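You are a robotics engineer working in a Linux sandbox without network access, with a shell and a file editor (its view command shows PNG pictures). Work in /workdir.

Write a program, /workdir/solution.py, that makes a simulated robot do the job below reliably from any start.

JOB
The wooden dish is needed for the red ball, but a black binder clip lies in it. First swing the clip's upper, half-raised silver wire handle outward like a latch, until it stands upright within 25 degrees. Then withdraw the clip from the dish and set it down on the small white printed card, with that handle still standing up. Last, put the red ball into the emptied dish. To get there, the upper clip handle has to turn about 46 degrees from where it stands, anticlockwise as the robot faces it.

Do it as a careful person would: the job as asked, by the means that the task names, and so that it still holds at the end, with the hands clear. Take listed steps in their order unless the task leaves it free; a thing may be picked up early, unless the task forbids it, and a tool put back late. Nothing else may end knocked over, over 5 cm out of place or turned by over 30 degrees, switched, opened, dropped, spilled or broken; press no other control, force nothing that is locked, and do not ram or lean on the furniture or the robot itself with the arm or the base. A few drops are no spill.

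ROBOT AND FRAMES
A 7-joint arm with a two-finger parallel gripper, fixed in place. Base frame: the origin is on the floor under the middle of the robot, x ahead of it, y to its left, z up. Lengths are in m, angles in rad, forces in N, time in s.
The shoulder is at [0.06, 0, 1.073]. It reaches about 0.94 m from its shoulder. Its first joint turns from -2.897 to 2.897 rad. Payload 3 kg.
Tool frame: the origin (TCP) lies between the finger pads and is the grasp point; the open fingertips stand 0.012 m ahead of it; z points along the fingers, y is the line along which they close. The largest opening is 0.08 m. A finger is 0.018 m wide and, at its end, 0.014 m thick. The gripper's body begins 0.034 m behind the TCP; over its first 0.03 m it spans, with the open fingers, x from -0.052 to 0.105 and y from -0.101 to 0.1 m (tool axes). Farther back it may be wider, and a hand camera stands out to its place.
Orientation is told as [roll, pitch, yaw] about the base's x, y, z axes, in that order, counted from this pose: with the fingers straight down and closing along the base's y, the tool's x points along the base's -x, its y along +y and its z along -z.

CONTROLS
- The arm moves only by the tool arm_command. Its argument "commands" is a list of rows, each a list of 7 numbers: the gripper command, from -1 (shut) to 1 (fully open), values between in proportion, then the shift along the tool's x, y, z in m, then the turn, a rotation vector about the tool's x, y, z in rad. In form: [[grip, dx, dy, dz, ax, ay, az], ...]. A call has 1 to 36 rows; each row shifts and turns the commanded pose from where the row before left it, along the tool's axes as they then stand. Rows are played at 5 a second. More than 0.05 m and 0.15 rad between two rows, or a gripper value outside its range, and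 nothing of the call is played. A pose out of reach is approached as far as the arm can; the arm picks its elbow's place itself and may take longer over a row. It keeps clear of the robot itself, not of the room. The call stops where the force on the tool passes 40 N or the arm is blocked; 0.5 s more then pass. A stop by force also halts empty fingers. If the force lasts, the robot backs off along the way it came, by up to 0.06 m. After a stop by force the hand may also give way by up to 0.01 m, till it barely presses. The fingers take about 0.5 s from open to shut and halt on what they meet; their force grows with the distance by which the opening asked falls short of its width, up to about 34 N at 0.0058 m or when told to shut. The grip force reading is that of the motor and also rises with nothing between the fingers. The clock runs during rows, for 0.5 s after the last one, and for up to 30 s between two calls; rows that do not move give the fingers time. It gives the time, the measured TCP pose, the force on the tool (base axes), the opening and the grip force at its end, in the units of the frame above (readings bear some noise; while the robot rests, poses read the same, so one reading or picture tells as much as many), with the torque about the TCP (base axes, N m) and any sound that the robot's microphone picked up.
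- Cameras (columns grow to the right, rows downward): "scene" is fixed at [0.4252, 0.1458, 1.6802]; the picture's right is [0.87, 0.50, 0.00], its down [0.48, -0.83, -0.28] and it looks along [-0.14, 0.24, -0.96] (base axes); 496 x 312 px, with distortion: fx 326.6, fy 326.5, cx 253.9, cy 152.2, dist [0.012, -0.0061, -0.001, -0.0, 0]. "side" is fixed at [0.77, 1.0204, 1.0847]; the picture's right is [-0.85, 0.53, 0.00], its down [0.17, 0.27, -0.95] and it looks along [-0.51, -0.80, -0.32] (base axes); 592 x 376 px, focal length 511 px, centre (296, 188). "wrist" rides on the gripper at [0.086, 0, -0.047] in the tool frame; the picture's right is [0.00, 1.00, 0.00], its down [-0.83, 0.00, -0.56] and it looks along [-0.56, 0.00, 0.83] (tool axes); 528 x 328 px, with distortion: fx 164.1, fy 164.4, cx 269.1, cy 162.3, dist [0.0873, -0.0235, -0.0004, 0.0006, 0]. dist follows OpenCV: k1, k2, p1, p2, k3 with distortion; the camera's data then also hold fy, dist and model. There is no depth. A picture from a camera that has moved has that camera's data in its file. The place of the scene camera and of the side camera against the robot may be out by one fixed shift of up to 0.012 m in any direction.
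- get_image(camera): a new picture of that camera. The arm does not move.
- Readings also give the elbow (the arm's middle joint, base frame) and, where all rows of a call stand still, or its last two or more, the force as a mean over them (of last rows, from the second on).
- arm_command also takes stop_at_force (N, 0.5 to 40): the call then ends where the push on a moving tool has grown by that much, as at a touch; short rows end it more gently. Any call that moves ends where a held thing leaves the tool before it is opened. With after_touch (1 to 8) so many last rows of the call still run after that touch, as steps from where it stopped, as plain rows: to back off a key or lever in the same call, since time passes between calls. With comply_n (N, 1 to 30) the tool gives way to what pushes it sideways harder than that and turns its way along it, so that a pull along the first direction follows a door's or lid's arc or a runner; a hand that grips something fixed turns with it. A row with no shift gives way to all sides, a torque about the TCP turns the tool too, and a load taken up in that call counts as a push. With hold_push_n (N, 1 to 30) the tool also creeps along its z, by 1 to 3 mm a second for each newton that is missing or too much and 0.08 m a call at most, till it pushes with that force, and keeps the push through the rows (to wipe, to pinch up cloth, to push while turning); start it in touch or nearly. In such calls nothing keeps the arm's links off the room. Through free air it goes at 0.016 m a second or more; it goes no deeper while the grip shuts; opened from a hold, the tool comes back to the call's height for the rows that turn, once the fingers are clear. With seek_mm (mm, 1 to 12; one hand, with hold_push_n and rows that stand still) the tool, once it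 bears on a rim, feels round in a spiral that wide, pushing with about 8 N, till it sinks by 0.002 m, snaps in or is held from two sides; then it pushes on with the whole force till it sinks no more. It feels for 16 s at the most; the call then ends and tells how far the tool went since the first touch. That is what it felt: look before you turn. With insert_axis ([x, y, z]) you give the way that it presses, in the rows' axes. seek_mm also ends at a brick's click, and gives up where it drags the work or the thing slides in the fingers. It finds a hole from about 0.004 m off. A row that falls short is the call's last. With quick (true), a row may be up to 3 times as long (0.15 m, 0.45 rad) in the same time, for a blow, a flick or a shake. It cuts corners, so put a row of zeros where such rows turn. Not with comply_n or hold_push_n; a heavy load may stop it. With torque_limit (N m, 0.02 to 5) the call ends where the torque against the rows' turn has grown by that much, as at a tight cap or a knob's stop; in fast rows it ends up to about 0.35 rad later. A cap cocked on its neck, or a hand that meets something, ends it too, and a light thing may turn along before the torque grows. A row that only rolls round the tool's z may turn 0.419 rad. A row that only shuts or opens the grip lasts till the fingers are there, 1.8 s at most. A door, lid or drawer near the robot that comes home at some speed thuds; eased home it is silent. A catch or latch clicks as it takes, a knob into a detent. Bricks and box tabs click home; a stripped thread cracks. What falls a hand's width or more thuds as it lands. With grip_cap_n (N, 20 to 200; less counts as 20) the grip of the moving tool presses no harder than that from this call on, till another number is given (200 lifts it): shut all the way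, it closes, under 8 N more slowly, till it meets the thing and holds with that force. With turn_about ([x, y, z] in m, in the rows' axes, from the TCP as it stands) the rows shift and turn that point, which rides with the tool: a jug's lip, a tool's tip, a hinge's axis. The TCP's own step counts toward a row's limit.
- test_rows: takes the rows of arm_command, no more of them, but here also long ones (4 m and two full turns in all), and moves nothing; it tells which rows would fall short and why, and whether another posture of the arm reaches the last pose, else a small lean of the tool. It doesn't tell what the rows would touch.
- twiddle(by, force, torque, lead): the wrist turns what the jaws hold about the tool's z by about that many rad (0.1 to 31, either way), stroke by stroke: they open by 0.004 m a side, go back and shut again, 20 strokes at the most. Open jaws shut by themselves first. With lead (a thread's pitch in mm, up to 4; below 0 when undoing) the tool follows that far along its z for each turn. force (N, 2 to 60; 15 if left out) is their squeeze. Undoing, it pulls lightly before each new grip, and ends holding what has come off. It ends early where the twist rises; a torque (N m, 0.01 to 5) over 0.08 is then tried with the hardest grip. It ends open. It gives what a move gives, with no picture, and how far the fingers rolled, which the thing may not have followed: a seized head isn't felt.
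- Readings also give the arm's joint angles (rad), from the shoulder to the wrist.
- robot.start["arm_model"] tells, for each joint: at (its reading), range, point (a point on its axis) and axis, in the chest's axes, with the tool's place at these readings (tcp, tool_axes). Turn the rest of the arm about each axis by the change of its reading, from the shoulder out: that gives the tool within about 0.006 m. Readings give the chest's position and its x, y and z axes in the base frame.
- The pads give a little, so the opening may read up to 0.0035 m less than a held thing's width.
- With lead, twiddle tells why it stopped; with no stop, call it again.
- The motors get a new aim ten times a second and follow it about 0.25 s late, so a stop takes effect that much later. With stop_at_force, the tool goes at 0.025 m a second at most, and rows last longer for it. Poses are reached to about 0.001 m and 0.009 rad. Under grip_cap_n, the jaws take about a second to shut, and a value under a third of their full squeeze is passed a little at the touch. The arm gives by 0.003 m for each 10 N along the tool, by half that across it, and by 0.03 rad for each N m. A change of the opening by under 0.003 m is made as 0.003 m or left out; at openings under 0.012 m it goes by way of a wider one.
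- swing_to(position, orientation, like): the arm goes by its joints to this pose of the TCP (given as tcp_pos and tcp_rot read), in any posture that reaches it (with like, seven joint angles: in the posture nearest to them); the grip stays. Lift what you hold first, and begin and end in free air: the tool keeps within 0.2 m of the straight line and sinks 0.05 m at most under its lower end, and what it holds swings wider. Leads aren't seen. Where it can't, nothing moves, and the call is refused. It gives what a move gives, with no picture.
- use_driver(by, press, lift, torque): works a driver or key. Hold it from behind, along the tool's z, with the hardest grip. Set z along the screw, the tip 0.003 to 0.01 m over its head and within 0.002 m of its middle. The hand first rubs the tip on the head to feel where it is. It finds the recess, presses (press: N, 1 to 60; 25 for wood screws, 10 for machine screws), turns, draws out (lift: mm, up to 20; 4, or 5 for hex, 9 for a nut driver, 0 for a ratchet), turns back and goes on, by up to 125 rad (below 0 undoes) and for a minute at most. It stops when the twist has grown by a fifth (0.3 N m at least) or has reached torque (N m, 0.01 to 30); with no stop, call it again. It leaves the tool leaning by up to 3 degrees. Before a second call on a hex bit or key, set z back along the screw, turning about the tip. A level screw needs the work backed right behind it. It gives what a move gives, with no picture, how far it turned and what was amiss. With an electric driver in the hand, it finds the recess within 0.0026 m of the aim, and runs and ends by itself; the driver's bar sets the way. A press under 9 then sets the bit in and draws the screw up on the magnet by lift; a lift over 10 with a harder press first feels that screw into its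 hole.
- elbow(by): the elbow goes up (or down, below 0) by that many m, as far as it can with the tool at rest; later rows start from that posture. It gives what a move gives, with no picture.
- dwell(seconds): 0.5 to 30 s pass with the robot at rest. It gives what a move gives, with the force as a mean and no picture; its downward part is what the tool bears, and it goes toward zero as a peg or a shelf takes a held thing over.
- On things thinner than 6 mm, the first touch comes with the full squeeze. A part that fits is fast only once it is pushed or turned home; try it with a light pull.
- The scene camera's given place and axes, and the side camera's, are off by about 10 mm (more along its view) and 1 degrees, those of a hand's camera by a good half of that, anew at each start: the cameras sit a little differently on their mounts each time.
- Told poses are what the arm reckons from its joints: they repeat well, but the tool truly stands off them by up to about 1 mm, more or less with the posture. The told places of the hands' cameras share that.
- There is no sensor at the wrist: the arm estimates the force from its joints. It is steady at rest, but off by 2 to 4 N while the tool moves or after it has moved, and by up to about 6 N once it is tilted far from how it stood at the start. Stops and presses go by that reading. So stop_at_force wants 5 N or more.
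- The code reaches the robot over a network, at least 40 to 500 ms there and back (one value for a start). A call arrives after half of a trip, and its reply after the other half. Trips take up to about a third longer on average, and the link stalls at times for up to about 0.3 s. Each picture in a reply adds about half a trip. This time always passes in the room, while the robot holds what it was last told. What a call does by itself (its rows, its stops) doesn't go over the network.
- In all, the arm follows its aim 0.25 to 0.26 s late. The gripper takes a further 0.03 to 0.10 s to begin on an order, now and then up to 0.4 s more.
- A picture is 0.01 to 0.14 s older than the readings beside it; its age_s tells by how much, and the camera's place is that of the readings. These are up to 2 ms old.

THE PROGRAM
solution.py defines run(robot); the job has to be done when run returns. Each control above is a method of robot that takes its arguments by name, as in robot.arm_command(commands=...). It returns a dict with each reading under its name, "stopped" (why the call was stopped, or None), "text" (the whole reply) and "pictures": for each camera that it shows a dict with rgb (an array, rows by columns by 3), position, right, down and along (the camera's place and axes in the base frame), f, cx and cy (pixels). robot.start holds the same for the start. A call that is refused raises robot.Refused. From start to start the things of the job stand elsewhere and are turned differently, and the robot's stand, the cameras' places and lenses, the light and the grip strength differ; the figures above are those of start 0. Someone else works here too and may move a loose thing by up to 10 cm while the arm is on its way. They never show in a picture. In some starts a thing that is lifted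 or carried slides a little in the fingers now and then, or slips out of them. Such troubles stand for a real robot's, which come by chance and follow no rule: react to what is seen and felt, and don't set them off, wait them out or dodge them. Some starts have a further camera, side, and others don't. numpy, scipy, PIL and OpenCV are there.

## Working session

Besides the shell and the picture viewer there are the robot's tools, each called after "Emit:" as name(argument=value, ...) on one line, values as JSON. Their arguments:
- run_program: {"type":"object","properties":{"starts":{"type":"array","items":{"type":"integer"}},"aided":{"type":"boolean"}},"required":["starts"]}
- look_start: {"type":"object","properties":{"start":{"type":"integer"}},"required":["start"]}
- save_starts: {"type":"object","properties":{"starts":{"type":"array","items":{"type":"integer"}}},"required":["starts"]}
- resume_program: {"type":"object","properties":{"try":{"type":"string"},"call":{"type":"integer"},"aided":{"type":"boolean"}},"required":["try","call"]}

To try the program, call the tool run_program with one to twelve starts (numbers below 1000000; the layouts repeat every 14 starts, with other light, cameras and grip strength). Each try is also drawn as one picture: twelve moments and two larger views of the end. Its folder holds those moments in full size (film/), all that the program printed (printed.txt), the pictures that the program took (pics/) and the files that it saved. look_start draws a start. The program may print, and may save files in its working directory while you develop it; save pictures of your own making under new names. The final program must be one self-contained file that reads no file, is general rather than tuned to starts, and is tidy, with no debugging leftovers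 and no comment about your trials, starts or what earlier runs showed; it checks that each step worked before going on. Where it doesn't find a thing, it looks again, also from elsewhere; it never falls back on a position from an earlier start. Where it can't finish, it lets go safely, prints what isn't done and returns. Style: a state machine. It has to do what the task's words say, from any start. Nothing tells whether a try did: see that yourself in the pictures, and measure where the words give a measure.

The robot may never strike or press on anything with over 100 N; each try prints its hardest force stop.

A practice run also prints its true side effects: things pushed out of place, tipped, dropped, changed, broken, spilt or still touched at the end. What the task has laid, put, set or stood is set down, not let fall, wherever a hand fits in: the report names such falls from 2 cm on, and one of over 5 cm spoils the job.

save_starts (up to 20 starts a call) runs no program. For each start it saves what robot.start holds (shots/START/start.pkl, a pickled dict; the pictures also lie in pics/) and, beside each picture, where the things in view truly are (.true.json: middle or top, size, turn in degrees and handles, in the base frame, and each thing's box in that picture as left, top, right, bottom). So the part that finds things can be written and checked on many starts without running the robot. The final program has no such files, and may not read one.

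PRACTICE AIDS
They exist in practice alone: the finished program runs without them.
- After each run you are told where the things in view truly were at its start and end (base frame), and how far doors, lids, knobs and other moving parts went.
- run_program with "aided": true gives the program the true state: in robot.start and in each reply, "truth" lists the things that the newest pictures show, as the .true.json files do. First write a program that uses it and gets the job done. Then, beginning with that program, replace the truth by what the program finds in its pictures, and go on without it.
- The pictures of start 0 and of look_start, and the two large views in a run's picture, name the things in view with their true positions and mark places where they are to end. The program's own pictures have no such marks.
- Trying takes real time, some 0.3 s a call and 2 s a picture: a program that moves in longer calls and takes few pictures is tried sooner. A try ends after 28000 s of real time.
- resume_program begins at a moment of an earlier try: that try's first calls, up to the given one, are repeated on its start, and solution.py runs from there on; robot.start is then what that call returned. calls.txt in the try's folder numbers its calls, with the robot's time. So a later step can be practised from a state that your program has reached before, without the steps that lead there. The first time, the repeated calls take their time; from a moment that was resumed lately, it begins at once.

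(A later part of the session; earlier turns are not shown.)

Emit:
run_program(starts=[14,15,16,17,18,19,20,21,22,23,25,26], aided=true)

```text
start 14: the program ran to its end; ended at 139 s after 90 calls; force stops 0; side effects: none; picture: runs/009_start14/film.png
truly, at the start (base frame, m): upper clip handle middle [0.462, 0.627, 0.771], turned to 44.3 degrees (shut 0.0, open 145.0); binder clip middle [0.445, 0.644, 0.76], turned -135.0 degrees; white card middle [0.24, 0.412, 0.75], turned -149.0 degrees; red ball middle [0.652, 0.205, 0.773], turned -135.0 degrees; wooden dish top [0.459, 0.629, 0.754], turned -135.0 degrees; cardboard chute middle [0.424, 0.346, 0.792], turned -135.0 degrees; binder clip jaw middle [0.445, 0.644, 0.761], turned to -0.0 degrees (shut 0.0, open 28.0); wooden dish middle [0.459, 0.629, 0.765], turned -135.0 degrees; lower clip handle middle [0.467, 0.622, 0.755], turned to 0.0 degrees (shut 0.0, open 176.0); computer mouse middle [0.343, 0.188, 0.766], turned -143.0 degrees
truly, at the end (base frame, m): upper clip handle middle [0.244, 0.411, 0.772], turned to 88.9 degrees (shut 0.0, open 145.0); binder clip middle [0.237, 0.418, 0.757], turned -136.0 degrees; white card middle [0.24, 0.412, 0.75], turned -149.0 degrees; red ball middle [0.46, 0.629, 0.77], turned -13.0 degrees; wooden dish top [0.46, 0.629, 0.754], turned -135.0 degrees; binder clip jaw middle [0.237, 0.418, 0.758], turned to -0.0 degrees (shut 0.0, open 28.0); lower clip handle middle [0.259, 0.396, 0.751], turned to 0.0 degrees (shut 0.0, open 176.0); cardboard chute middle [0.424, 0.346, 0.792], turned -135.0 degrees; computer mouse middle [0.343, 0.188, 0.766], turned -143.0 degrees; left mouse button middle [0.368, 0.176, 0.774],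 slid to -0.0 (shut 0.0, open 0.001); right mouse button middle [0.348, 0.161, 0.774], slid to -0.0 (shut 0.0, open 0.001); duct tape roll middle [0.522, 0.264, 0.777], turned -135.0 degrees; wooden dish middle [0.46, 0.629, 0.765], turned -135.0 degrees; cardboard sheet middle [0.57, 0.311, 0.751], turned -137.0 degrees
truly, parts that move: upper clip handle turns from 0 (shut) to 145 (open) degrees: 44.3 at the start, 44.2 to 88.9 on the way, 88.9 at the end; binder clip jaw turns from 0 (shut) to 28 (open) degrees: -0 at the start, -0 to -0 on the way, -0 at the end; lower clip handle turns from 0 (shut) to 176 (open) degrees: 0 at the start, 0 to 0.1 on the way, 0 at the end; left mouse button slides from 0 (shut) to 1 (open) mm: -0 at the start, -0 to -0 on the way, -0 at the end; right mouse button slides from 0 (shut) to 1 (open) mm: -0 at the start, -0 to -0 on the way, -0 at the end; lamp shade turns from 0 (shut) to -35 (open) degrees: -0 at the start, -0 to -0 on the way, -0 at the end; mouse wheel turns from 0 (shut) to 360 (open) degrees: 0 at the start, 0 to 0 on the way, 0 at the end; monitor screen turns from 0 (shut) to 16 (open) degrees: -0 at the start, -0 to -0 on the way, -0 at the end
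Done.

start 15: the program ran to its end; ended at 204 s after 116 calls; force stops 0; side effects: none; picture: runs/009_start15/film.png
truly, at the start (base frame, m): upper clip handle middle [0.497, 0.662, 0.771], turned to 44.3 degrees (shut 0.0, open 145.0); binder clip middle [0.481, 0.679, 0.76], turned -135.0 degrees; white card middle [0.541, 0.555, 0.75], turned -52.0 degrees; red ball middle [0.687, 0.24, 0.773], turned -135.0 degrees; wooden dish top [0.495, 0.665, 0.754], turned -135.0 degrees; computer mouse middle [0.379, 0.223, 0.766], turned -143.0 degrees; right mouse button middle [0.383, 0.196, 0.774], slid to -0.0 (shut 0.0, open 0.001); left mouse button middle [0.404, 0.212, 0.774], slid to -0.0 (shut 0.0, open 0.001); cardboard chute middle [0.459, 0.381, 0.792], turned -135.0 degrees; duct tape roll middle [0.557, 0.3, 0.777], turned -135.0 degrees
truly, at the end (base frame, m): upper clip handle middle [0.537, 0.554, 0.772], turned to 88.3 degrees (shut 0.0, open 145.0); binder clip middle [0.544, 0.561, 0.757], turned 130.0 degrees; white card middle [0.541, 0.555, 0.75], turned -52.0 degrees; red ball middle [0.495, 0.664, 0.77], turned -12.0 degrees; wooden dish top [0.495, 0.665, 0.754], turned -135.0 degrees; binder clip jaw middle [0.544, 0.56, 0.758], turned to -0.0 degrees (shut 0.0, open 28.0); lower clip handle middle [0.521, 0.541, 0.751], turned to 0.0 degrees (shut 0.0, open 176.0); cardboard chute middle [0.459, 0.381, 0.792], turned -135.0 degrees; wooden dish middle [0.495, 0.665, 0.765], turned -135.0 degrees; lamp shade middle [0.757, 0.721, 1.127], turned to -0.0 degrees (shut 0.0, open -35.0); duct tape roll middle [0.557, 0.3, 0.777], turned -135.0 degrees; cardboard sheet middle [0.605, 0.346, 0.751], turned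 -137.0 degrees; white power cable middle [0.77, 0.544, 0.753]; left mouse button middle [0.404, 0.212, 0.774], slid to -0.0 (shut 0.0, open 0.001); computer mouse middle [0.379, 0.223, 0.766], turned -143.0 degrees; three-pin coupler middle [0.795, 0.422, 0.751], turned -95.0 degrees
truly, parts that move: upper clip handle turns from 0 (shut) to 145 (open) degrees: 44.3 at the start, 44.1 to 88.7 on the way, 88.3 at the end; right mouse button slides from 0 (shut) to 1 (open) mm: -0 at the start, -0 to -0 on the way, -0 at the end; left mouse button slides from 0 (shut) to 1 (open) mm: -0 at the start, -0 to -0 on the way, -0 at the end; binder clip jaw turns from 0 (shut) to 28 (open) degrees: -0 at the start, -0 to -0 on the way, -0 at the end; lower clip handle turns from 0 (shut) to 176 (open) degrees: 0 at the start, 0 to 0.2 on the way, 0 at the end; lamp shade turns from 0 (shut) to -35 (open) degrees: -0 at the start, -0 to -0 on the way, -0 at the end; monitor screen turns from 0 (shut) to 16 (open) degrees: -0 at the start, -0 to -0 on the way, -0 at the end
carry_clip: a move was stopped: stopped in row 8: the held thing left the tool; the commanded pose is now the measured one
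Done.

start 16: the program ran to its end; ended at 146 s after 88 calls; force stops 0; side effects: none; picture: runs/009_start16/film.png
truly, at the start (base frame, m): upper clip handle middle [0.427, 0.591, 0.771], turned to 44.3 degrees (shut 0.0, open 145.0); binder clip middle [0.41, 0.608, 0.76], turned -135.0 degrees; white card middle [0.177, 0.29, 0.75], turned -100.0 degrees; red ball middle [0.616, 0.17, 0.773], turned -135.0 degrees; wooden dish top [0.424, 0.594, 0.754], turned -135.0 degrees; monitor power button middle [0.569, -0.018, 0.834], slid to -0.0 (shut 0.0, open 0.002); monitor screen middle [0.696, 0.074, 0.95], turned to -0.0 degrees (shut 0.0, open 16.0); mouse receiver plug middle [0.513, 0.018, 0.767], turned -67.0 degrees; beige computer lid middle [0.56, 0.028, 0.781], turned -157.0 degrees; left mouse button middle [0.333, 0.141, 0.774], slid to -0.0 (shut 0.0, open 0.001); mouse wheel middle [0.324, 0.132, 0.773], turned to 0.0 degrees (shut 0.0, open 360.0); right mouse button middle [0.312, 0.125, 0.774], slid to -0.0 (shut 0.0, open 0.001); green mini computer middle [0.56, 0.028, 0.763], turned -157.0 degrees; duct tape roll middle [0.487, 0.229, 0.777], turned -135.0 degrees; computer mouse middle [0.308, 0.152, 0.766], turned -143.0 degrees; cardboard chute middle [0.388, 0.31, 0.792], turned -135.0 degrees
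truly, at the end (base frame, m): upper clip handle middle [0.18, 0.291, 0.772], turned to 88.4 degrees (shut 0.0, open 145.0); binder clip middle [0.17, 0.293, 0.757], turned -101.0 degrees; white card middle [0.177, 0.29, 0.75], turned -100.0 degrees; red ball middle [0.426, 0.594, 0.77], turned -11.0 degrees; wooden dish top [0.424, 0.594, 0.754], turned -135.0 degrees; binder clip jaw middle [0.171, 0.292, 0.758], turned to -0.0 degrees (shut 0.0, open 28.0); lower clip handle middle [0.201, 0.287, 0.751], turned to 0.2 degrees (shut 0.0, open 176.0); cardboard chute middle [0.388, 0.31, 0.792], turned -135.0 degrees; computer mouse middle [0.308, 0.152, 0.766], turned -143.0 degrees; right mouse button middle [0.312, 0.125, 0.774], slid to -0.0 (shut 0.0, open 0.001); left mouse button middle [0.333, 0.141, 0.774], slid to -0.0 (shut 0.0, open 0.001); duct tape roll middle [0.487, 0.229, 0.777], turned -135.0 degrees
truly, parts that move: upper clip handle turns from 0 (shut) to 145 (open) degrees: 44.3 at the start, 44.2 to 89 on the way, 88.4 at the end; monitor power button slides from 0 (shut) to 2 (open) mm: -0 at the start, -0 to -0 on the way, -0 at the end; monitor screen turns from 0 (shut) to 16 (open) degrees: -0 at the start, -0 to -0 on the way, -0 at the end; left mouse button slides from 0 (shut) to 1 (open) mm: -0 at the start, -0 to -0 on the way, -0 at the end; mouse wheel turns from 0 (shut) to 360 (open) degrees: 0 at the start, 0 to 0 on the way, 0 at the end; right mouse button slides from 0 (shut) to 1 (open) mm: -0 at the start, -0 to -0 on the way, -0 at the end; binder clip jaw turns from 0 (shut) to 28 (open) degrees: -0 at the start, -0 to -0 on the way, -0 at the end; lower clip handle turns from 0 (shut) to 176 (open) degrees: 0 at the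 start, 0 to 0.2 on the way, 0.2 at the end
Done.

start 17: the program ran to its end; ended at 141 s after 91 calls; force stops 0; side effects: none; picture: runs/009_start17/film.png
truly, at the start (base frame, m): upper clip handle middle [0.497, 0.662, 0.771], turned to 44.3 degrees (shut 0.0, open 145.0); binder clip middle [0.481, 0.679, 0.76], turned -135.0 degrees; white card middle [0.342, 0.515, 0.75], turned 168.0 degrees; red ball middle [0.687, 0.24, 0.773], turned -135.0 degrees; wooden dish top [0.495, 0.665, 0.754], turned -135.0 degrees; cardboard chute middle [0.459, 0.381, 0.792], turned -135.0 degrees
truly, at the end (base frame, m): upper clip handle middle [0.344, 0.521, 0.772], turned to 87.8 degrees (shut 0.0, open 145.0); white card middle [0.342, 0.515, 0.75], turned 168.0 degrees; red ball middle [0.494, 0.665, 0.77], turned -13.0 degrees; wooden dish top [0.495, 0.665, 0.754], turned -135.0 degrees; binder clip jaw middle [0.342, 0.511, 0.758], turned to -0.0 degrees (shut 0.0, open 28.0); lower clip handle middle [0.348, 0.541, 0.751], turned to 0.0 degrees (shut 0.0, open 176.0); cardboard chute middle [0.459, 0.381, 0.792], turned -135.0 degrees; computer mouse middle [0.379, 0.223, 0.766], turned -143.0 degrees; wooden dish middle [0.495, 0.665, 0.765], turned -135.0 degrees; left mouse button middle [0.404, 0.212, 0.774], slid to -0.0 (shut 0.0, open 0.001); right mouse button middle [0.383, 0.196, 0.774], slid to -0.0 (shut 0.0, open 0.001); duct tape roll middle [0.557, 0.3, 0.777], turned -135.0 degrees; cardboard sheet middle [0.605, 0.346, 0.751], turned -137.0 degrees
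truly, parts that move: upper clip handle turns from 0 (shut) to 145 (open) degrees: 44.3 at the start, 43.8 to 87.8 on the way, 87.8 at the end; binder clip jaw turns from 0 (shut) to 28 (open) degrees: -0 at the start, -0 to -0 on the way, -0 at the end; lower clip handle turns from 0 (shut) to 176 (open) degrees: 0 at the start, 0 to 0.1 on the way, 0 at the end; left mouse button slides from 0 (shut) to 1 (open) mm: -0 at the start, -0 to -0 on the way, -0 at the end; lamp shade turns from 0 (shut) to -35 (open) degrees: -0 at the start, -0 to -0 on the way, -0 at the end; right mouse button slides from 0 (shut) to 1 (open) mm: -0 at the start, -0 to -0 on the way, -0 at the end; mouse wheel turns from 0 (shut) to 360 (open) degrees: 0 at the start, 0 to 0 on the way, 0 at the end; monitor screen turns from 0 (shut) to 16 (open) degrees: -0 at the start, -0 to -0 on the way, -0 at the end
Done.

start 18: the program ran to its end; ended at 147 s after 88 calls; force stops 0; side effects: none; picture: runs/009_start18/film.png
truly, at the start (base frame, m): upper clip handle middle [0.427, 0.592, 0.771], turned to 44.3 degrees (shut 0.0, open 145.0); binder clip middle [0.41, 0.608, 0.76], turned -135.0 degrees; white card middle [0.262, 0.519, 0.75], turned -28.0 degrees; red ball middle [0.616, 0.17, 0.773], turned -135.0 degrees; wooden dish top [0.424, 0.594, 0.754], turned -135.0 degrees; cardboard chute middle [0.388, 0.31, 0.792], turned -135.0 degrees; computer mouse middle [0.308, 0.152, 0.766], turned -143.0 degrees; left mouse button middle [0.333, 0.141, 0.774], slid to -0.0 (shut 0.0, open 0.001); right mouse button middle [0.312, 0.125, 0.774], slid to -0.0 (shut 0.0, open 0.001); binder clip jaw middle [0.41, 0.608, 0.761], turned to -0.0 degrees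 (shut 0.0, open 28.0); mouse wheel middle [0.324, 0.132, 0.773], turned to 0.0 degrees (shut 0.0, open 360.0); wooden dish middle [0.424, 0.594, 0.765], turned -135.0 degrees; lower clip handle middle [0.432, 0.587, 0.755], turned to 0.0 degrees (shut 0.0, open 176.0)
truly, at the end (base frame, m): upper clip handle middle [0.265, 0.524, 0.772], turned to 88.3 degrees (shut 0.0, open 145.0); binder clip middle [0.26, 0.515, 0.757], turned -30.0 degrees; white card middle [0.262, 0.519, 0.75], turned -28.0 degrees; red ball middle [0.424, 0.593, 0.77], turned -11.0 degrees; wooden dish top [0.424, 0.594, 0.754], turned -135.0 degrees; binder clip jaw middle [0.26, 0.515, 0.758], turned to -0.0 degrees (shut 0.0, open 28.0); lower clip handle middle [0.276, 0.542, 0.751], turned to 0.0 degrees (shut 0.0, open 176.0); cardboard chute middle [0.388, 0.31, 0.792], turned -135.0 degrees; wooden dish middle [0.424, 0.594, 0.765], turned -135.0 degrees; computer mouse middle [0.308, 0.152, 0.766], turned -143.0 degrees; duct tape roll middle [0.487, 0.229, 0.777], turned -135.0 degrees; left mouse button middle [0.333, 0.141, 0.774], slid to -0.0 (shut 0.0, open 0.001)
truly, parts that move: upper clip handle turns from 0 (shut) to 145 (open) degrees: 44.3 at the start, 44.2 to 88.3 on the way, 88.3 at the end; left mouse button slides from 0 (shut) to 1 (open) mm: -0 at the start, -0 to -0 on the way, -0 at the end; right mouse button slides from 0 (shut) to 1 (open) mm: -0 at the start, -0 to -0 on the way, -0 at the end; binder clip jaw turns from 0 (shut) to 28 (open) degrees: -0 at the start, -0 to -0 on the way, -0 at the end; mouse wheel turns from 0 (shut) to 360 (open) degrees: 0 at the start, 0 to 0 on the way, 0 at the end; lower clip handle turns from 0 (shut)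 to 176 (open) degrees: 0 at the start, 0 to 0.1 on the way, 0 at the end; lamp shade turns from 0 (shut) to -35 (open) degrees: -0 at the start, -0 to -0 on the way, -0 at the end; monitor screen turns from 0 (shut) to 16 (open) degrees: -0 at the start, -0 to -0 on the way, -0 at the end
Done.

start 19: the program ran to its end; ended at 152 s after 91 calls; force stops 0; side effects: none; picture: runs/009_start19/film.png
truly, at the start (base frame, m): upper clip handle middle [0.391, 0.698, 0.771], turned to 44.3 degrees (shut 0.0, open 145.0); white card middle [0.211, 0.617, 0.75], turned -3.0 degrees; red ball middle [0.581, 0.276, 0.773], turned -135.0 degrees; wooden dish top [0.389, 0.7, 0.754], turned -135.0 degrees; computer mouse middle [0.272, 0.258, 0.766], turned -143.0 degrees; right mouse button middle [0.277, 0.231, 0.774], slid to -0.0 (shut 0.0, open 0.001)
truly, at the end (base frame, m): upper clip handle middle [0.212, 0.626, 0.772], turned to 88.0 degrees (shut 0.0, open 145.0); white card middle [0.211, 0.617, 0.75], turned -3.0 degrees; red ball middle [0.389, 0.701, 0.77], turned -4.0 degrees; wooden dish top [0.389, 0.7, 0.754], turned -135.0 degrees; binder clip jaw middle [0.212, 0.616, 0.758], turned to -0.0 degrees (shut 0.0, open 28.0); lower clip handle middle [0.212, 0.647, 0.751], turned to 0.2 degrees (shut 0.0, open 176.0); cardboard chute middle [0.353, 0.416, 0.792], turned -135.0 degrees; wooden dish middle [0.389, 0.7, 0.765], turned -135.0 degrees; computer mouse middle [0.272, 0.258, 0.766], turned -143.0 degrees; left mouse button middle [0.297, 0.247, 0.774], slid to -0.0 (shut 0.0, open 0.001); duct tape roll middle [0.451, 0.335, 0.777], turned -135.0 degrees; right mouse button middle [0.277, 0.231, 0.774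], slid to -0.0 (shut 0.0, open 0.001)
truly, parts that move: upper clip handle turns from 0 (shut) to 145 (open) degrees: 44.3 at the start, 44.2 to 88.5 on the way, 88 at the end; right mouse button slides from 0 (shut) to 1 (open) mm: -0 at the start, -0 to -0 on the way, -0 at the end; lower clip handle turns from 0 (shut) to 176 (open) degrees: 0 at the start, 0 to 0.2 on the way, 0.2 at the end; binder clip jaw turns from 0 (shut) to 28 (open) degrees: -0 at the start, -0 to -0 on the way, -0 at the end; left mouse button slides from 0 (shut) to 1 (open) mm: -0 at the start, -0 to -0 on the way, -0 at the end; lamp shade turns from 0 (shut) to -35 (open) degrees: -0 at the start, -0 to -0 on the way, -0 at the end; mouse wheel turns from 0 (shut) to 360 (open) degrees: 0 at the start, 0 to 0 on the way, 0 at the end; monitor screen turns from 0 (shut) to 16 (open) degrees: -0 at the start, -0 to -0 on the way, -0 at the end
Done.

start 20: the program ran to its end; ended at 163 s after 110 calls; force stops 0; side effects: none; picture: runs/009_start20/film.png
truly, at the start (base frame, m): upper clip handle middle [0.391, 0.698, 0.771], turned to 44.3 degrees (shut 0.0, open 145.0); binder clip middle [0.374, 0.714, 0.76], turned -135.0 degrees; white card middle [0.266, 0.664, 0.75], turned -81.0 degrees; red ball middle [0.581, 0.276, 0.773], turned -135.0 degrees; wooden dish top [0.389, 0.7, 0.754], turned -135.0 degrees; monitor screen middle [0.66, 0.18, 0.95], turned to -0.0 degrees (shut 0.0, open 16.0); duct tape roll middle [0.451, 0.335, 0.777], turned -135.0 degrees; cardboard chute middle [0.353, 0.416, 0.792], turned -135.0 degrees; cardboard sheet middle [0.499, 0.382, 0.751], turned -137.0 degrees; left mouse button middle [0.297, 0.247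, 0.774], slid to -0.0 (shut 0.0, open 0.001); monitor power button middle [0.534, 0.088, 0.834], slid to -0.0 (shut 0.0, open 0.002); mouse wheel middle [0.288, 0.238, 0.773], turned to 0.0 degrees (shut 0.0, open 360.0); beige computer lid middle [0.525, 0.134, 0.781], turned -157.0 degrees; right mouse button middle [0.277, 0.231, 0.774], slid to -0.0 (shut 0.0, open 0.001); computer mouse middle [0.272, 0.258, 0.766], turned -143.0 degrees; mouse receiver plug middle [0.477, 0.124, 0.767], turned -67.0 degrees
truly, at the end (base frame, m): upper clip handle middle [0.261, 0.662, 0.772], turned to 89.9 degrees (shut 0.0, open 145.0); binder clip middle [0.27, 0.665, 0.757], turned 105.0 degrees; white card middle [0.266, 0.664, 0.75], turned -81.0 degrees; red ball middle [0.389, 0.7, 0.77], turned -5.0 degrees; wooden dish top [0.389, 0.7, 0.754], turned -135.0 degrees; binder clip jaw middle [0.27, 0.665, 0.758], turned to -0.0 degrees (shut 0.0, open 28.0); lower clip handle middle [0.241, 0.657, 0.751], turned to 0.0 degrees (shut 0.0, open 176.0); wooden dish middle [0.389, 0.7, 0.765], turned -135.0 degrees; cardboard chute middle [0.353, 0.416, 0.792], turned -135.0 degrees; lamp shade middle [0.651, 0.757, 1.127], turned to -0.0 degrees (shut 0.0, open -35.0); duct tape roll middle [0.451, 0.335, 0.777], turned -135.0 degrees
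truly, parts that move: upper clip handle turns from 0 (shut) to 145 (open) degrees: 44.3 at the start, 44.1 to 89.9 on the way, 89.9 at the end; monitor screen turns from 0 (shut) to 16 (open) degrees: -0 at the start, -0 to -0 on the way, -0 at the end; left mouse button slides from 0 (shut) to 1 (open) mm: -0 at the start, -0 to -0 on the way, -0 at the end; monitor power button slides from 0 (shut) to 2 (open) mm: -0 at the start, -0 to -0 on the way, -0 at the end; mouse wheel turns from 0 (shut) to 360 (open) degrees: 0 at the start, 0 to 0 on the way, 0 at the end; right mouse button slides from 0 (shut) to 1 (open) mm: -0 at the start, -0 to -0 on the way, -0 at the end; lower clip handle turns from 0 (shut) to 176 (open) degrees: 0 at the start, 0 to 0.1 on the way, 0 at the end; binder clip jaw turns from 0 (shut) to 28 (open) degrees: -0 at the start, -0 to -0 on the way, -0 at the end
pick_clip: a move was stopped: stopped in row 3: the held thing left the tool; the commanded pose is now the measured one
Done.

start 21: the program ran to its end; ended at 163 s after 89 calls; force stops 0; side effects: none; picture: runs/009_start21/film.png
truly, at the start (base frame, m): upper clip handle middle [0.462, 0.627, 0.771], turned to 44.3 degrees (shut 0.0, open 145.0); binder clip middle [0.445, 0.644, 0.76], turned -135.0 degrees; white card middle [0.159, 0.354, 0.75], turned 70.0 degrees; red ball middle [0.652, 0.205, 0.773], turned -135.0 degrees; wooden dish top [0.459, 0.629, 0.754], turned -135.0 degrees; cardboard chute middle [0.424, 0.346, 0.792], turned -135.0 degrees; computer mouse middle [0.343, 0.188, 0.766], turned -143.0 degrees; right mouse button middle [0.348, 0.161, 0.774], slid to -0.0 (shut 0.0, open 0.001); left mouse button middle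 [0.368, 0.176, 0.774], slid to -0.0 (shut 0.0, open 0.001); duct tape roll middle [0.522, 0.264, 0.777], turned -135.0 degrees
truly, at the end (base frame, m): upper clip handle middle [0.166, 0.355, 0.772], turned to 86.5 degrees (shut 0.0, open 145.0); binder clip middle [0.155, 0.357, 0.757], turned -101.0 degrees; white card middle [0.159, 0.354, 0.75], turned 70.0 degrees; red ball middle [0.46, 0.63, 0.77], turned -12.0 degrees; wooden dish top [0.459, 0.63, 0.754], turned -135.0 degrees; binder clip jaw middle [0.155, 0.357, 0.758], turned to -0.0 degrees (shut 0.0, open 28.0); lower clip handle middle [0.185, 0.352, 0.751], turned to 0.2 degrees (shut 0.0, open 176.0); cardboard chute middle [0.424, 0.346, 0.792], turned -135.0 degrees; computer mouse middle [0.343, 0.188, 0.766], turned -143.0 degrees
truly, parts that move: upper clip handle turns from 0 (shut) to 145 (open) degrees: 44.3 at the start, 44.2 to 87.3 on the way, 86.5 at the end; right mouse button slides from 0 (shut) to 1 (open) mm: -0 at the start, -0 to -0 on the way, -0 at the end; left mouse button slides from 0 (shut) to 1 (open) mm: -0 at the start, -0 to -0 on the way, -0 at the end; binder clip jaw turns from 0 (shut) to 28 (open) degrees: -0 at the start, -0 to -0 on the way, -0 at the end; lower clip handle turns from 0 (shut) to 176 (open) degrees: 0 at the start, 0 to 0.2 on the way, 0.2 at the end; lamp shade turns from 0 (shut) to -35 (open) degrees: -0 at the start, -0 to -0 on the way, -0 at the end; mouse wheel turns from 0 (shut) to 360 (open) degrees: 0 at the start, 0 to 0 on the way, 0 at the end; monitor screen turns from 0 (shut) to 16 (open) degrees: -0 at the start, -0 to -0 on the way, -0 at the end
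Done.

start 22: the program ran to its end; ended at 242 s after 129 calls; force stops 0; side effects: none; picture: runs/009_start22/film.png
truly, at the start (base frame, m): upper clip handle middle [0.427, 0.662, 0.771], turned to 44.3 degrees (shut 0.0, open 145.0); binder clip middle [0.41, 0.679, 0.76], turned -135.0 degrees; white card middle [0.167, 0.501, 0.75], turned -28.0 degrees; red ball middle [0.616, 0.24, 0.773], turned -135.0 degrees; wooden dish top [0.424, 0.665, 0.754], turned -135.0 degrees
truly, at the end (base frame, m): upper clip handle middle [0.17, 0.508, 0.772], turned to 88.4 degrees (shut 0.0, open 145.0); binder clip middle [0.165, 0.499, 0.757], turned -30.0 degrees; white card middle [0.167, 0.501, 0.75], turned -28.0 degrees; red ball middle [0.423, 0.665, 0.77], turned -8.0 degrees; wooden dish top [0.424, 0.665, 0.754], turned -135.0 degrees; binder clip jaw middle [0.165, 0.499, 0.758], turned to -0.0 degrees (shut 0.0, open 28.0); lower clip handle middle [0.181, 0.526, 0.751], turned to 0.0 degrees (shut 0.0, open 176.0); cardboard chute middle [0.388, 0.381, 0.792], turned -135.0 degrees; wooden dish middle [0.424, 0.665, 0.765], turned -135.0 degrees; computer mouse middle [0.308, 0.223, 0.766], turned -143.0 degrees; left mouse button middle [0.333, 0.212, 0.774], slid to -0.0 (shut 0.0, open 0.001); mouse wheel middle [0.324, 0.202, 0.773], turned to 0.0 degrees (shut 0.0, open 360.0); right mouse button middle [0.312, 0.196, 0.774], slid to -0.0 (shut 0.0, open 0.001); duct tape roll middle [0.487, 0.3, 0.777], turned -135.0 degrees
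truly, parts that move: upper clip handle turns from 0 (shut) to 145 (open) degrees: 44.3 at the start, 44.3 to 88.4 on the way, 88.4 at the end; binder clip jaw turns from 0 (shut) to 28 (open) degrees: -0 at the start, -0 to -0 on the way, -0 at the end; lower clip handle turns from 0 (shut) to 176 (open) degrees: 0 at the start, 0 to 0.2 on the way, 0 at the end; left mouse button slides from 0 (shut) to 1 (open) mm: -0 at the start, -0 to -0 on the way, -0 at the end; lamp shade turns from 0 (shut) to -35 (open) degrees: -0 at the start, -0 to -0 on the way, -0 at the end; right mouse button slides from 0 (shut) to 1 (open) mm: -0 at the start, -0 to -0 on the way, -0 at the end; monitor screen turns from 0 (shut) to 16 (open) degrees: -0 at the start, -0 to -0 on the way, -0 at the end; mouse wheel turns from 0 (shut) to 360 (open) degrees: 0 at the start, 0 to 0 on the way, 0 at the end
carry_clip: a move was stopped: stopped in row 15: the held thing left the tool; the commanded pose is now the measured one
inspect_clip: the clip does not lie flat where it should be
Done.

start 23: the program ran to its end; ended at 148 s after 91 calls; force stops 0; side effects: none; picture: runs/009_start23/film.png
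truly, at the start (base frame, m): upper clip handle middle [0.391, 0.698, 0.771], turned to 44.3 degrees (shut 0.0, open 145.0); white card middle [0.217, 0.695, 0.75], turned 174.0 degrees; red ball middle [0.581, 0.276, 0.773], turned -135.0 degrees; wooden dish top [0.389, 0.7, 0.754], turned -135.0 degrees; monitor power button middle [0.534, 0.088, 0.834], slid to -0.0 (shut 0.0, open 0.002); monitor screen middle [0.66, 0.18, 0.95], turned to -0.0 degrees (shut 0.0, open 16.0); beige computer lid middle [0.525, 0.134, 0.781], turned -157.0 degrees; mouse receiver plug middle [0.477, 0.124, 0.767], turned -67.0 degrees; green mini computer middle [0.525, 0.134, 0.763], turned -157.0 degrees; video plug middle [0.565, 0.113, 0.766], turned 23.0 degrees; computer power plug middle [0.577, 0.143, 0.766], turned -67.0 degrees; video lead middle [0.605, 0.063, 0.772]; card reader lead middle [0.581, 0.028, 0.763]; duct tape roll middle [0.451, 0.335, 0.777], turned -135.0 degrees; left mouse button middle [0.297, 0.247, 0.774], slid to -0.0 (shut 0.0, open 0.001); computer power lead middle [0.652, 0.108, 0.775]
truly, at the end (base frame, m): upper clip handle middle [0.216, 0.704, 0.772], turned to 87.9 degrees (shut 0.0, open 145.0); binder clip middle [0.214, 0.693, 0.757], turned -11.0 degrees; white card middle [0.217, 0.695, 0.75], turned 174.0 degrees; red ball middle [0.388, 0.698, 0.77], turned -4.0 degrees; wooden dish top [0.389, 0.7, 0.754], turned -135.0 degrees; binder clip jaw middle [0.214, 0.694, 0.758], turned to -0.0 degrees (shut 0.0, open 28.0); lower clip handle middle [0.22, 0.724, 0.751], turned to 0.0 degrees (shut 0.0, open 176.0); wooden dish middle [0.389, 0.7, 0.765], turned -135.0 degrees; cardboard chute middle [0.353, 0.416, 0.792],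 turned -135.0 degrees
truly, parts that move: upper clip handle turns from 0 (shut) to 145 (open) degrees: 44.3 at the start, 44.1 to 87.9 on the way, 87.9 at the end; monitor power button slides from 0 (shut) to 2 (open) mm: -0 at the start, -0 to -0 on the way, -0 at the end; monitor screen turns from 0 (shut) to 16 (open) degrees: -0 at the start, -0 to -0 on the way, -0 at the end; left mouse button slides from 0 (shut) to 1 (open) mm: -0 at the start, -0 to -0 on the way, -0 at the end; binder clip jaw turns from 0 (shut) to 28 (open) degrees: -0 at the start, -0 to -0 on the way, -0 at the end; lower clip handle turns from 0 (shut) to 176 (open) degrees: 0 at the start, 0 to 0.1 on the way, 0 at the end; right mouse button slides from 0 (shut) to 1 (open) mm: -0 at the start, -0 to -0 on the way, -0 at the end; lamp shade turns from 0 (shut) to -35 (open) degrees: -0 at the start, -0 to -0 on the way, -0 at the end
Done.

start 25: the program ran to its end; ended at 146 s after 90 calls; force stops 0; side effects: none; picture: runs/009_start25/film.png
truly, at the start (base frame, m): upper clip handle middle [0.427, 0.662, 0.771], turned to 44.3 degrees (shut 0.0, open 145.0); binder clip middle [0.41, 0.679, 0.76], turned -135.0 degrees; white card middle [0.185, 0.567, 0.75], turned -86.0 degrees; red ball middle [0.616, 0.24, 0.773], turned -135.0 degrees; wooden dish top [0.424, 0.665, 0.754], turned -135.0 degrees; cardboard chute middle [0.388, 0.381, 0.792], turned -135.0 degrees
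truly, at the end (base frame, m): upper clip handle middle [0.189, 0.567, 0.772], turned to 89.2 degrees (shut 0.0, open 145.0); binder clip middle [0.179, 0.565, 0.757], turned -82.0 degrees; white card middle [0.185, 0.567, 0.75], turned -86.0 degrees; red ball middle [0.424, 0.663, 0.77], turned -8.0 degrees; wooden dish top [0.424, 0.665, 0.754], turned -135.0 degrees; binder clip jaw middle [0.18, 0.565, 0.758], turned to -0.0 degrees (shut 0.0, open 28.0); lower clip handle middle [0.21, 0.57, 0.751], turned to 0.1 degrees (shut 0.0, open 176.0); cardboard chute middle [0.388, 0.381, 0.792], turned -135.0 degrees; wooden dish middle [0.424, 0.665, 0.765], turned -135.0 degrees; computer mouse middle [0.308, 0.223, 0.766], turned -143.0 degrees; left mouse button middle [0.333, 0.212, 0.774], slid to -0.0 (shut 0.0, open 0.001); right mouse button middle [0.312, 0.196, 0.774], slid to -0.0 (shut 0.0, open 0.001)
truly, parts that move: upper clip handle turns from 0 (shut) to 145 (open) degrees: 44.3 at the start, 44.1 to 89.3 on the way, 89.2 at the end; binder clip jaw turns from 0 (shut) to 28 (open) degrees: -0 at the start, -0 to -0 on the way, -0 at the end; lower clip handle turns from 0 (shut) to 176 (open) degrees: 0 at the start, 0 to 0.1 on the way, 0.1 at the end; lamp shade turns from 0 (shut) to -35 (open) degrees: -0 at the start, -0 to -0 on the way, -0 at the end; left mouse button slides from 0 (shut) to 1 (open) mm: -0 at the start, -0 to -0 on the way, -0 at the end; right mouse button slides from 0 (shut) to 1 (open) mm: -0 at the start, -0 to -0 on the way, -0 at the end; mouse wheel turns from 0 (shut) to 360 (open) degrees: 0 at the start, 0 to 0 on the way, 0 at the end; monitor screen turns from 0 (shut) to 16 (open) degrees: -0 at the start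, -0 to -0 on the way, -0 at the end
Done.

start 26: the program ran to its end; ended at 145 s after 89 calls; force stops 0; side effects: none; picture: runs/009_start26/film.png
truly, at the start (base frame, m): upper clip handle middle [0.391, 0.627, 0.771], turned to 44.3 degrees (shut 0.0, open 145.0); binder clip middle [0.374, 0.644, 0.76], turned -135.0 degrees; white card middle [0.047, 0.419, 0.75], turned 87.0 degrees; red ball middle [0.581, 0.205, 0.773], turned -135.0 degrees; wooden dish top [0.389, 0.629, 0.754], turned -135.0 degrees; cardboard chute middle [0.353, 0.346, 0.792], turned -135.0 degrees; left mouse button middle [0.297, 0.176, 0.774], slid to -0.0 (shut 0.0, open 0.001); computer mouse middle [0.272, 0.188, 0.766], turned -143.0 degrees; duct tape roll middle [0.451, 0.264, 0.777], turned -135.0 degrees; mouse wheel middle [0.288, 0.167, 0.773], turned to 0.0 degrees (shut 0.0, open 360.0); right mouse button middle [0.277, 0.161, 0.774], slid to -0.0 (shut 0.0, open 0.001); cardboard sheet middle [0.499, 0.311, 0.751], turned -137.0 degrees; lower clip handle middle [0.396, 0.622, 0.755], turned to 0.0 degrees (shut 0.0, open 176.0); wooden dish middle [0.389, 0.629, 0.765], turned -135.0 degrees; brown ball seat middle [0.581, 0.205, 0.755], turned -93.0 degrees; binder clip jaw middle [0.375, 0.644, 0.761], turned to -0.0 degrees (shut 0.0, open 28.0)
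truly, at the end (base frame, m): upper clip handle middle [0.054, 0.419, 0.772], turned to 85.8 degrees (shut 0.0, open 145.0); binder clip middle [0.043, 0.419, 0.757], turned -90.0 degrees; white card middle [0.047, 0.419, 0.75], turned 87.0 degrees; red ball middle [0.389, 0.629, 0.77], turned -7.0 degrees; wooden dish top [0.389, 0.629, 0.754], turned -135.0 degrees; binder clip jaw middle [0.043, 0.419, 0.758], turned to -0.0 degrees (shut 0.0, open 28.0); lower clip handle middle [0.074, 0.419, 0.751], turned to 0.0 degrees (shut 0.0, open 176.0); cardboard chute middle [0.353, 0.346, 0.792], turned -135.0 degrees; computer mouse middle [0.272, 0.188, 0.766], turned -143.0 degrees; right mouse button middle [0.277, 0.161, 0.774], slid to -0.0 (shut 0.0, open 0.001); left mouse button middle [0.297, 0.176, 0.774], slid to -0.0 (shut 0.0, open 0.001); wooden dish middle [0.389, 0.629, 0.765], turned -135.0 degrees
truly, parts that move: upper clip handle turns from 0 (shut) to 145 (open) degrees: 44.3 at the start, 44.3 to 86 on the way, 85.8 at the end; left mouse button slides from 0 (shut) to 1 (open) mm: -0 at the start, -0 to -0 on the way, -0 at the end; mouse wheel turns from 0 (shut) to 360 (open) degrees: 0 at the start, 0 to 0 on the way, 0 at the end; right mouse button slides from 0 (shut) to 1 (open) mm: -0 at the start, -0 to -0 on the way, -0 at the end; lower clip handle turns from 0 (shut) to 176 (open) degrees: 0 at the start, 0 to 0.1 on the way, 0 at the end; binder clip jaw turns from 0 (shut) to 28 (open) degrees: -0 at the start, -0 to -0 on the way, -0 at the end; lamp shade turns from 0 (shut) to -35 (open) degrees: -0 at the start, -0 to -0 on the way, -0 at the end; monitor screen turns from 0 (shut) to 16 (open) degrees: -0 at the start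, -0 to -0 on the way, -0 at the end
Done.
```

```bash
cd /workdir && cat > lg.sh <<'EOF'
# lg.sh run from-pattern count
awk -v p="$2" '$0~p{f=1} f' runs/$1/log.txt | grep -v "choose" | sed -e 's/ q4,7.*STOP/ STOP/' -e 's/ q4,7 [-0-9. ]*//' -e "s/{'stop_at_force': \([0-9]*\)}/f\1/" -e "s/, ('\(red\|wooden\|cardb\|comput\|duct\|left\|right\|mouse\|lamp\|white p\|three\|marker\|cross\|contro\|brown\|monit\|beige\|green\|video\|card r\)[^)]*)//g" | cut -c1-${4:-210} | head -$3
EOF
sh lg.sh 009_start22 "STATE carry_clip" 60
```

```text
STATE carry_clip t 78.4 table 0.7497
  move 20 {} Pose([0.228  0.5492 0.824 ] yaw 36 lean [ 0. -0.]) gap 0.0 F [1.5, 0.8, 0.9] STOP stopped in row 15: the held thing left the tool; the commanded pose is now the measured one 
  move 1 {} Pose([0.2281 0.5492 0.8237] yaw 36 lean [ 0. -0.]) gap 0.034 F [0.8, 0.5, 0.7]
  move 4 {} Pose([0.2278 0.5485 0.8502] yaw 36 lean [ 0. -0.]) gap 0.034 F [0.9, -0.8, 0.1]
STATE inspect_clip t 89.3 table 0.7497
  move 9 {} Pose([0.2303 0.5485 0.8497] yaw 86 lean [-0.  0.]) gap 0.034 F [-0.7, -1.2, 0.4]
  picture 13 [('upper cl', [0.286, 0.597, 0.753], 86.9, None), ('binder c', [0.275, 0.591, 0.757], -59.0, 0), ('white ca', [0.167, 0.501, 0.75], -28.0, 0), ('binder c', [0.265, 0.585, 0.762], -0.0, None)]
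  move 13 {} Pose([0.2316 0.5495 0.8489] yaw 166 lean [-0. -0.]) gap 0.034 F [-1.2, -1.5, 0.1]
  picture 14 [('upper cl', [0.286, 0.597, 0.753], 86.9, None), ('binder c', [0.275, 0.591, 0.757], -59.0, 0), ('white ca', [0.167, 0.501, 0.75], -28.0, 0), ('binder c', [0.265, 0.585, 0.762], -0.0, None)]
     find_clip Clip([0.1969 0.527  0.7523] yaw -119.0 tilt 0.0 handle 55.7 {'body': 0.15, 'lower': 0.3, 'upper': 0.24})
  move 1 {} Pose([0.2316 0.5495 0.849 ] yaw 166 lean [-0. -0.]) gap 0.0421 F [-1.2, -1.4, 0.1]
  move 2 {} Pose([0.2316 0.5495 0.8501] yaw 166 lean [-0. -0.]) gap 0.0421 F [-1.0, -1.5, 0.3]
STATE seek_clip t 100.4 table 0.7497
  move 27 {} Pose([0.2257 0.5433 0.8699] yaw 3 lean [-1. 15.]) gap 0.0421 F [-0.5, -0.4, 1.1]
  picture 15 [('upper cl', [0.286, 0.597, 0.753], 86.9, None), ('binder c', [0.275, 0.591, 0.757], -59.0, 0), ('white ca', [0.167, 0.501, 0.75], -28.0, 0), ('binder c', [0.265, 0.585, 0.762], -0.0, None)]
  move 26 {} Pose([0.216  0.5457 0.8703] yaw 144 lean [ -9. -12.]) gap 0.0421 F [0.2, 0.3, 0.0]
  picture 16 [('upper cl', [0.286, 0.597, 0.753], 86.9, None), ('binder c', [0.275, 0.591, 0.757], -59.0, 0), ('white ca', [0.167, 0.501, 0.75], -28.0, 0), ('binder c', [0.265, 0.585, 0.762], -0.0, None)]
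     find_clip Clip([0.2847 0.597  0.752 ] yaw 30.9 tilt 0.0 handle 93.6 {'body': 0.59, 'lower': 0.44, 'upper': 0.39})
STATE inspect_clip t 114.3 table 0.7497
  move 6 {} Pose([0.2867 0.5965 0.8504] yaw 161 lean [0. 0.]) gap 0.0421 F [-0.7, -1.5, -0.1]
  picture 17 [('upper cl', [0.286, 0.597, 0.753], 86.9, None), ('binder c', [0.275, 0.591, 0.757], -59.0, 0), ('white ca', [0.167, 0.501, 0.75], -28.0, 0), ('binder c', [0.265, 0.585, 0.762], -0.0, None)]
  move 13 {} Pose([0.2845 0.5951 0.849 ] yaw 81 lean [0. 0.]) gap 0.0421 F [-0.5, -0.5, 0.4]
  picture 18 [('upper cl', [0.286, 0.597, 0.753], 86.9, None), ('binder c', [0.275, 0.591, 0.757], -59.0, 0), ('white ca', [0.167, 0.501, 0.75], -28.0, 0), ('binder c', [0.265, 0.585, 0.762], -0.0, None)]
     find_clip Clip([0.2851 0.5968 0.7525] yaw 30.9 tilt 0.0 handle 93.8 {'body': 0.58, 'lower': 0.72, 'upper': 0.64})
     spot_card [0.8802, Card([0.166 0.5   0.75 ] 60)]
     spot_card [0.0775, Card([0.166 0.503 0.75 ] 60)]
     spot_card [0.8802, Card([0.166 0.5   0.75 ] 60)]
     spot_card [0.2065, Card([0.193 0.548 0.75 ] -120)]
STATE find_card t 122.6 table 0.7497
  move 11 {} Pose([0.1465 0.4964 0.8585] yaw 18 lean [ 0. -0.]) gap 0.0421 F [-0.2, -0.6, 0.7]
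  picture 19 [('upper cl', [0.286, 0.597, 0.753], 86.9, None), ('binder c', [0.275, 0.591, 0.757], -59.0, 0), ('white ca', [0.167, 0.501, 0.75], -28.0, 0), ('binder c', [0.265, 0.585, 0.762], -0.0, None)]
     spot_card [0.843, Card([0.166 0.503 0.75 ] 60)]
  move 15 {} Pose([0.1725 0.4831 0.859 ] yaw 108 lean [-0.  0.]) gap 0.0421 F [-1.9, -0.4, 0.6]
  picture 20 [('upper cl', [0.286, 0.597, 0.753], 86.9, None), ('binder c', [0.275, 0.591, 0.757], -59.0, 0), ('white ca', [0.167, 0.501, 0.75], -28.0, 0), ('binder c', [0.265, 0.585, 0.762], -0.0, None)]
     spot_card [0.8674, Card([0.166 0.503 0.75 ] 60)]
STATE pick_clip t 133.1 table 0.7497
  move 1 {} Pose([0.1725 0.4831 0.859 ] yaw 108 lean [-0.  0.]) gap 0.0329 F [-1.9, -0.4, 0.5]
  move 14 {} Pose([0.2825 0.5961 0.833 ] yaw 31 lean [-0.  0.]) gap 0.0329 F [-0.6, -1.3, 1.3]
  picture 21 [('upper cl', [0.286, 0.597, 0.753], 86.9, None), ('binder c', [0.275, 0.591, 0.757], -59.0, 0), ('white ca', [0.167, 0.501, 0.75], -28.0, 0), ('binder c', [0.265, 0.585, 0.762], -0.0, None)]
  move 11 f12 Pose([0.2846 0.5952 0.7834] yaw 31 lean [-0. -0.]) gap 0.0329 F [-0.2, -0.6, 1.8]
  move 1 {'grip_cap_n': 20} Pose([0.2846 0.5951 0.7833] yaw 31 lean [-0. -0.]) gap 0.0162 F [-0.1, -0.5, 1.8]
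  move 4 f15 Pose([0.2842 0.5953 0.8234] yaw 31 lean [-0. -0.]) gap 0.0162 F [-0.5, -0.3, -0.7]
  picture 22 [('upper cl', [0.286, 0.597, 0.793], 87.1, None), ('binder c', [0.276, 0.591, 0.796], -59.0, 1), ('white ca', [0.167, 0.501, 0.75], -28.0, 0), ('binder c', [0.265, 0.585, 0.802], -0.0, None)]
     held_clip Clip([0.2869 0.5975 0.7919] yaw 29.9 tilt -1.1 handle 94.9 {'body': 0.66, 'lower': 0.59, 'upper': 0.49})
STATE carry_clip t 148.2 table 0.7497
  move 11 {} Pose([0.1703 0.5072 0.8233] yaw 60 lean [ 0. -0.]) gap 0.0162 F [0.7, 0.5, 0.4]
  picture 23 [('upper cl', [0.172, 0.51, 0.793], 86.9, None), ('binder c', [0.165, 0.499, 0.796], -30.0, 1), ('white ca', [0.167, 0.501, 0.75], -28.0, 0), ('binder c', [0.159, 0.489, 0.802], -0.0, None)]
     held_clip Clip([0.1724 0.5109 0.7918] yaw 60.1 tilt -1.3 handle 95.1 {'body': 0.71, 'lower': 0.65, 'upper': 0.72})
  picture 24 [('upper cl', [0.172, 0.51, 0.793], 86.9, None), ('binder c', [0.165, 0.499, 0.796], -30.0, 1), ('white ca', [0.167, 0.501, 0.75], -28.0, 0), ('binder c', [0.159, 0.489, 0.802], -0.0, None)]
     spot_card [0.5294, Card([0.169 0.503 0.75 ] 60)]
     spot_card [0.5569, Card([0.166 0.503 0.75 ] 70)]
STATE set_clip_down t 152.6 table 0.7497
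  move 3 f12 Pose([0.1697 0.5073 0.8016] yaw 60 lean [0. 0.]) gap 0.0162 F [-1.0, -1.3, 2.0]
  picture 25 [('upper cl', [0.171, 0.51, 0.771], 86.8, None), ('binder c', [0.165, 0.499, 0.775], -30.0, 2), ('white ca', [0.167, 0.501, 0.75], -28.0, 0), ('binder c', [0.159, 0.489, 0.78], -0.0, None)]
     held_clip Clip([0.1715 0.5102 0.7709] yaw 58.2 tilt -3.5 handle 97.3 {'body': 0.72, 'lower': 0.61, 'upper': 0.7})
  move 14 f6 Pose([0.1701 0.5074 0.7838] yaw 60 lean [ 0. -0.]) gap 0.0162 F [-0.5, -1.1, 4.7]
  move 1 {} Pose([0.1701 0.5072 0.7837] yaw 60 lean [ 0. -0.]) gap 0.0343 F [-0.2, -1.3, 2.4]
  move 10 f15 Pose([0.1701 0.5074 0.8228] yaw 60 lean [ 0. -0.]) gap 0.0343 F [-0.7, -0.2, -0.9]
STATE inspect_clip t 165.0 table 0.7497
  move 10 {} Pose([0.1704 0.5073 0.8501] yaw 110 lean [-0. -0.]) gap 0.0343 F [-0.2, -0.3, 0.7]
```

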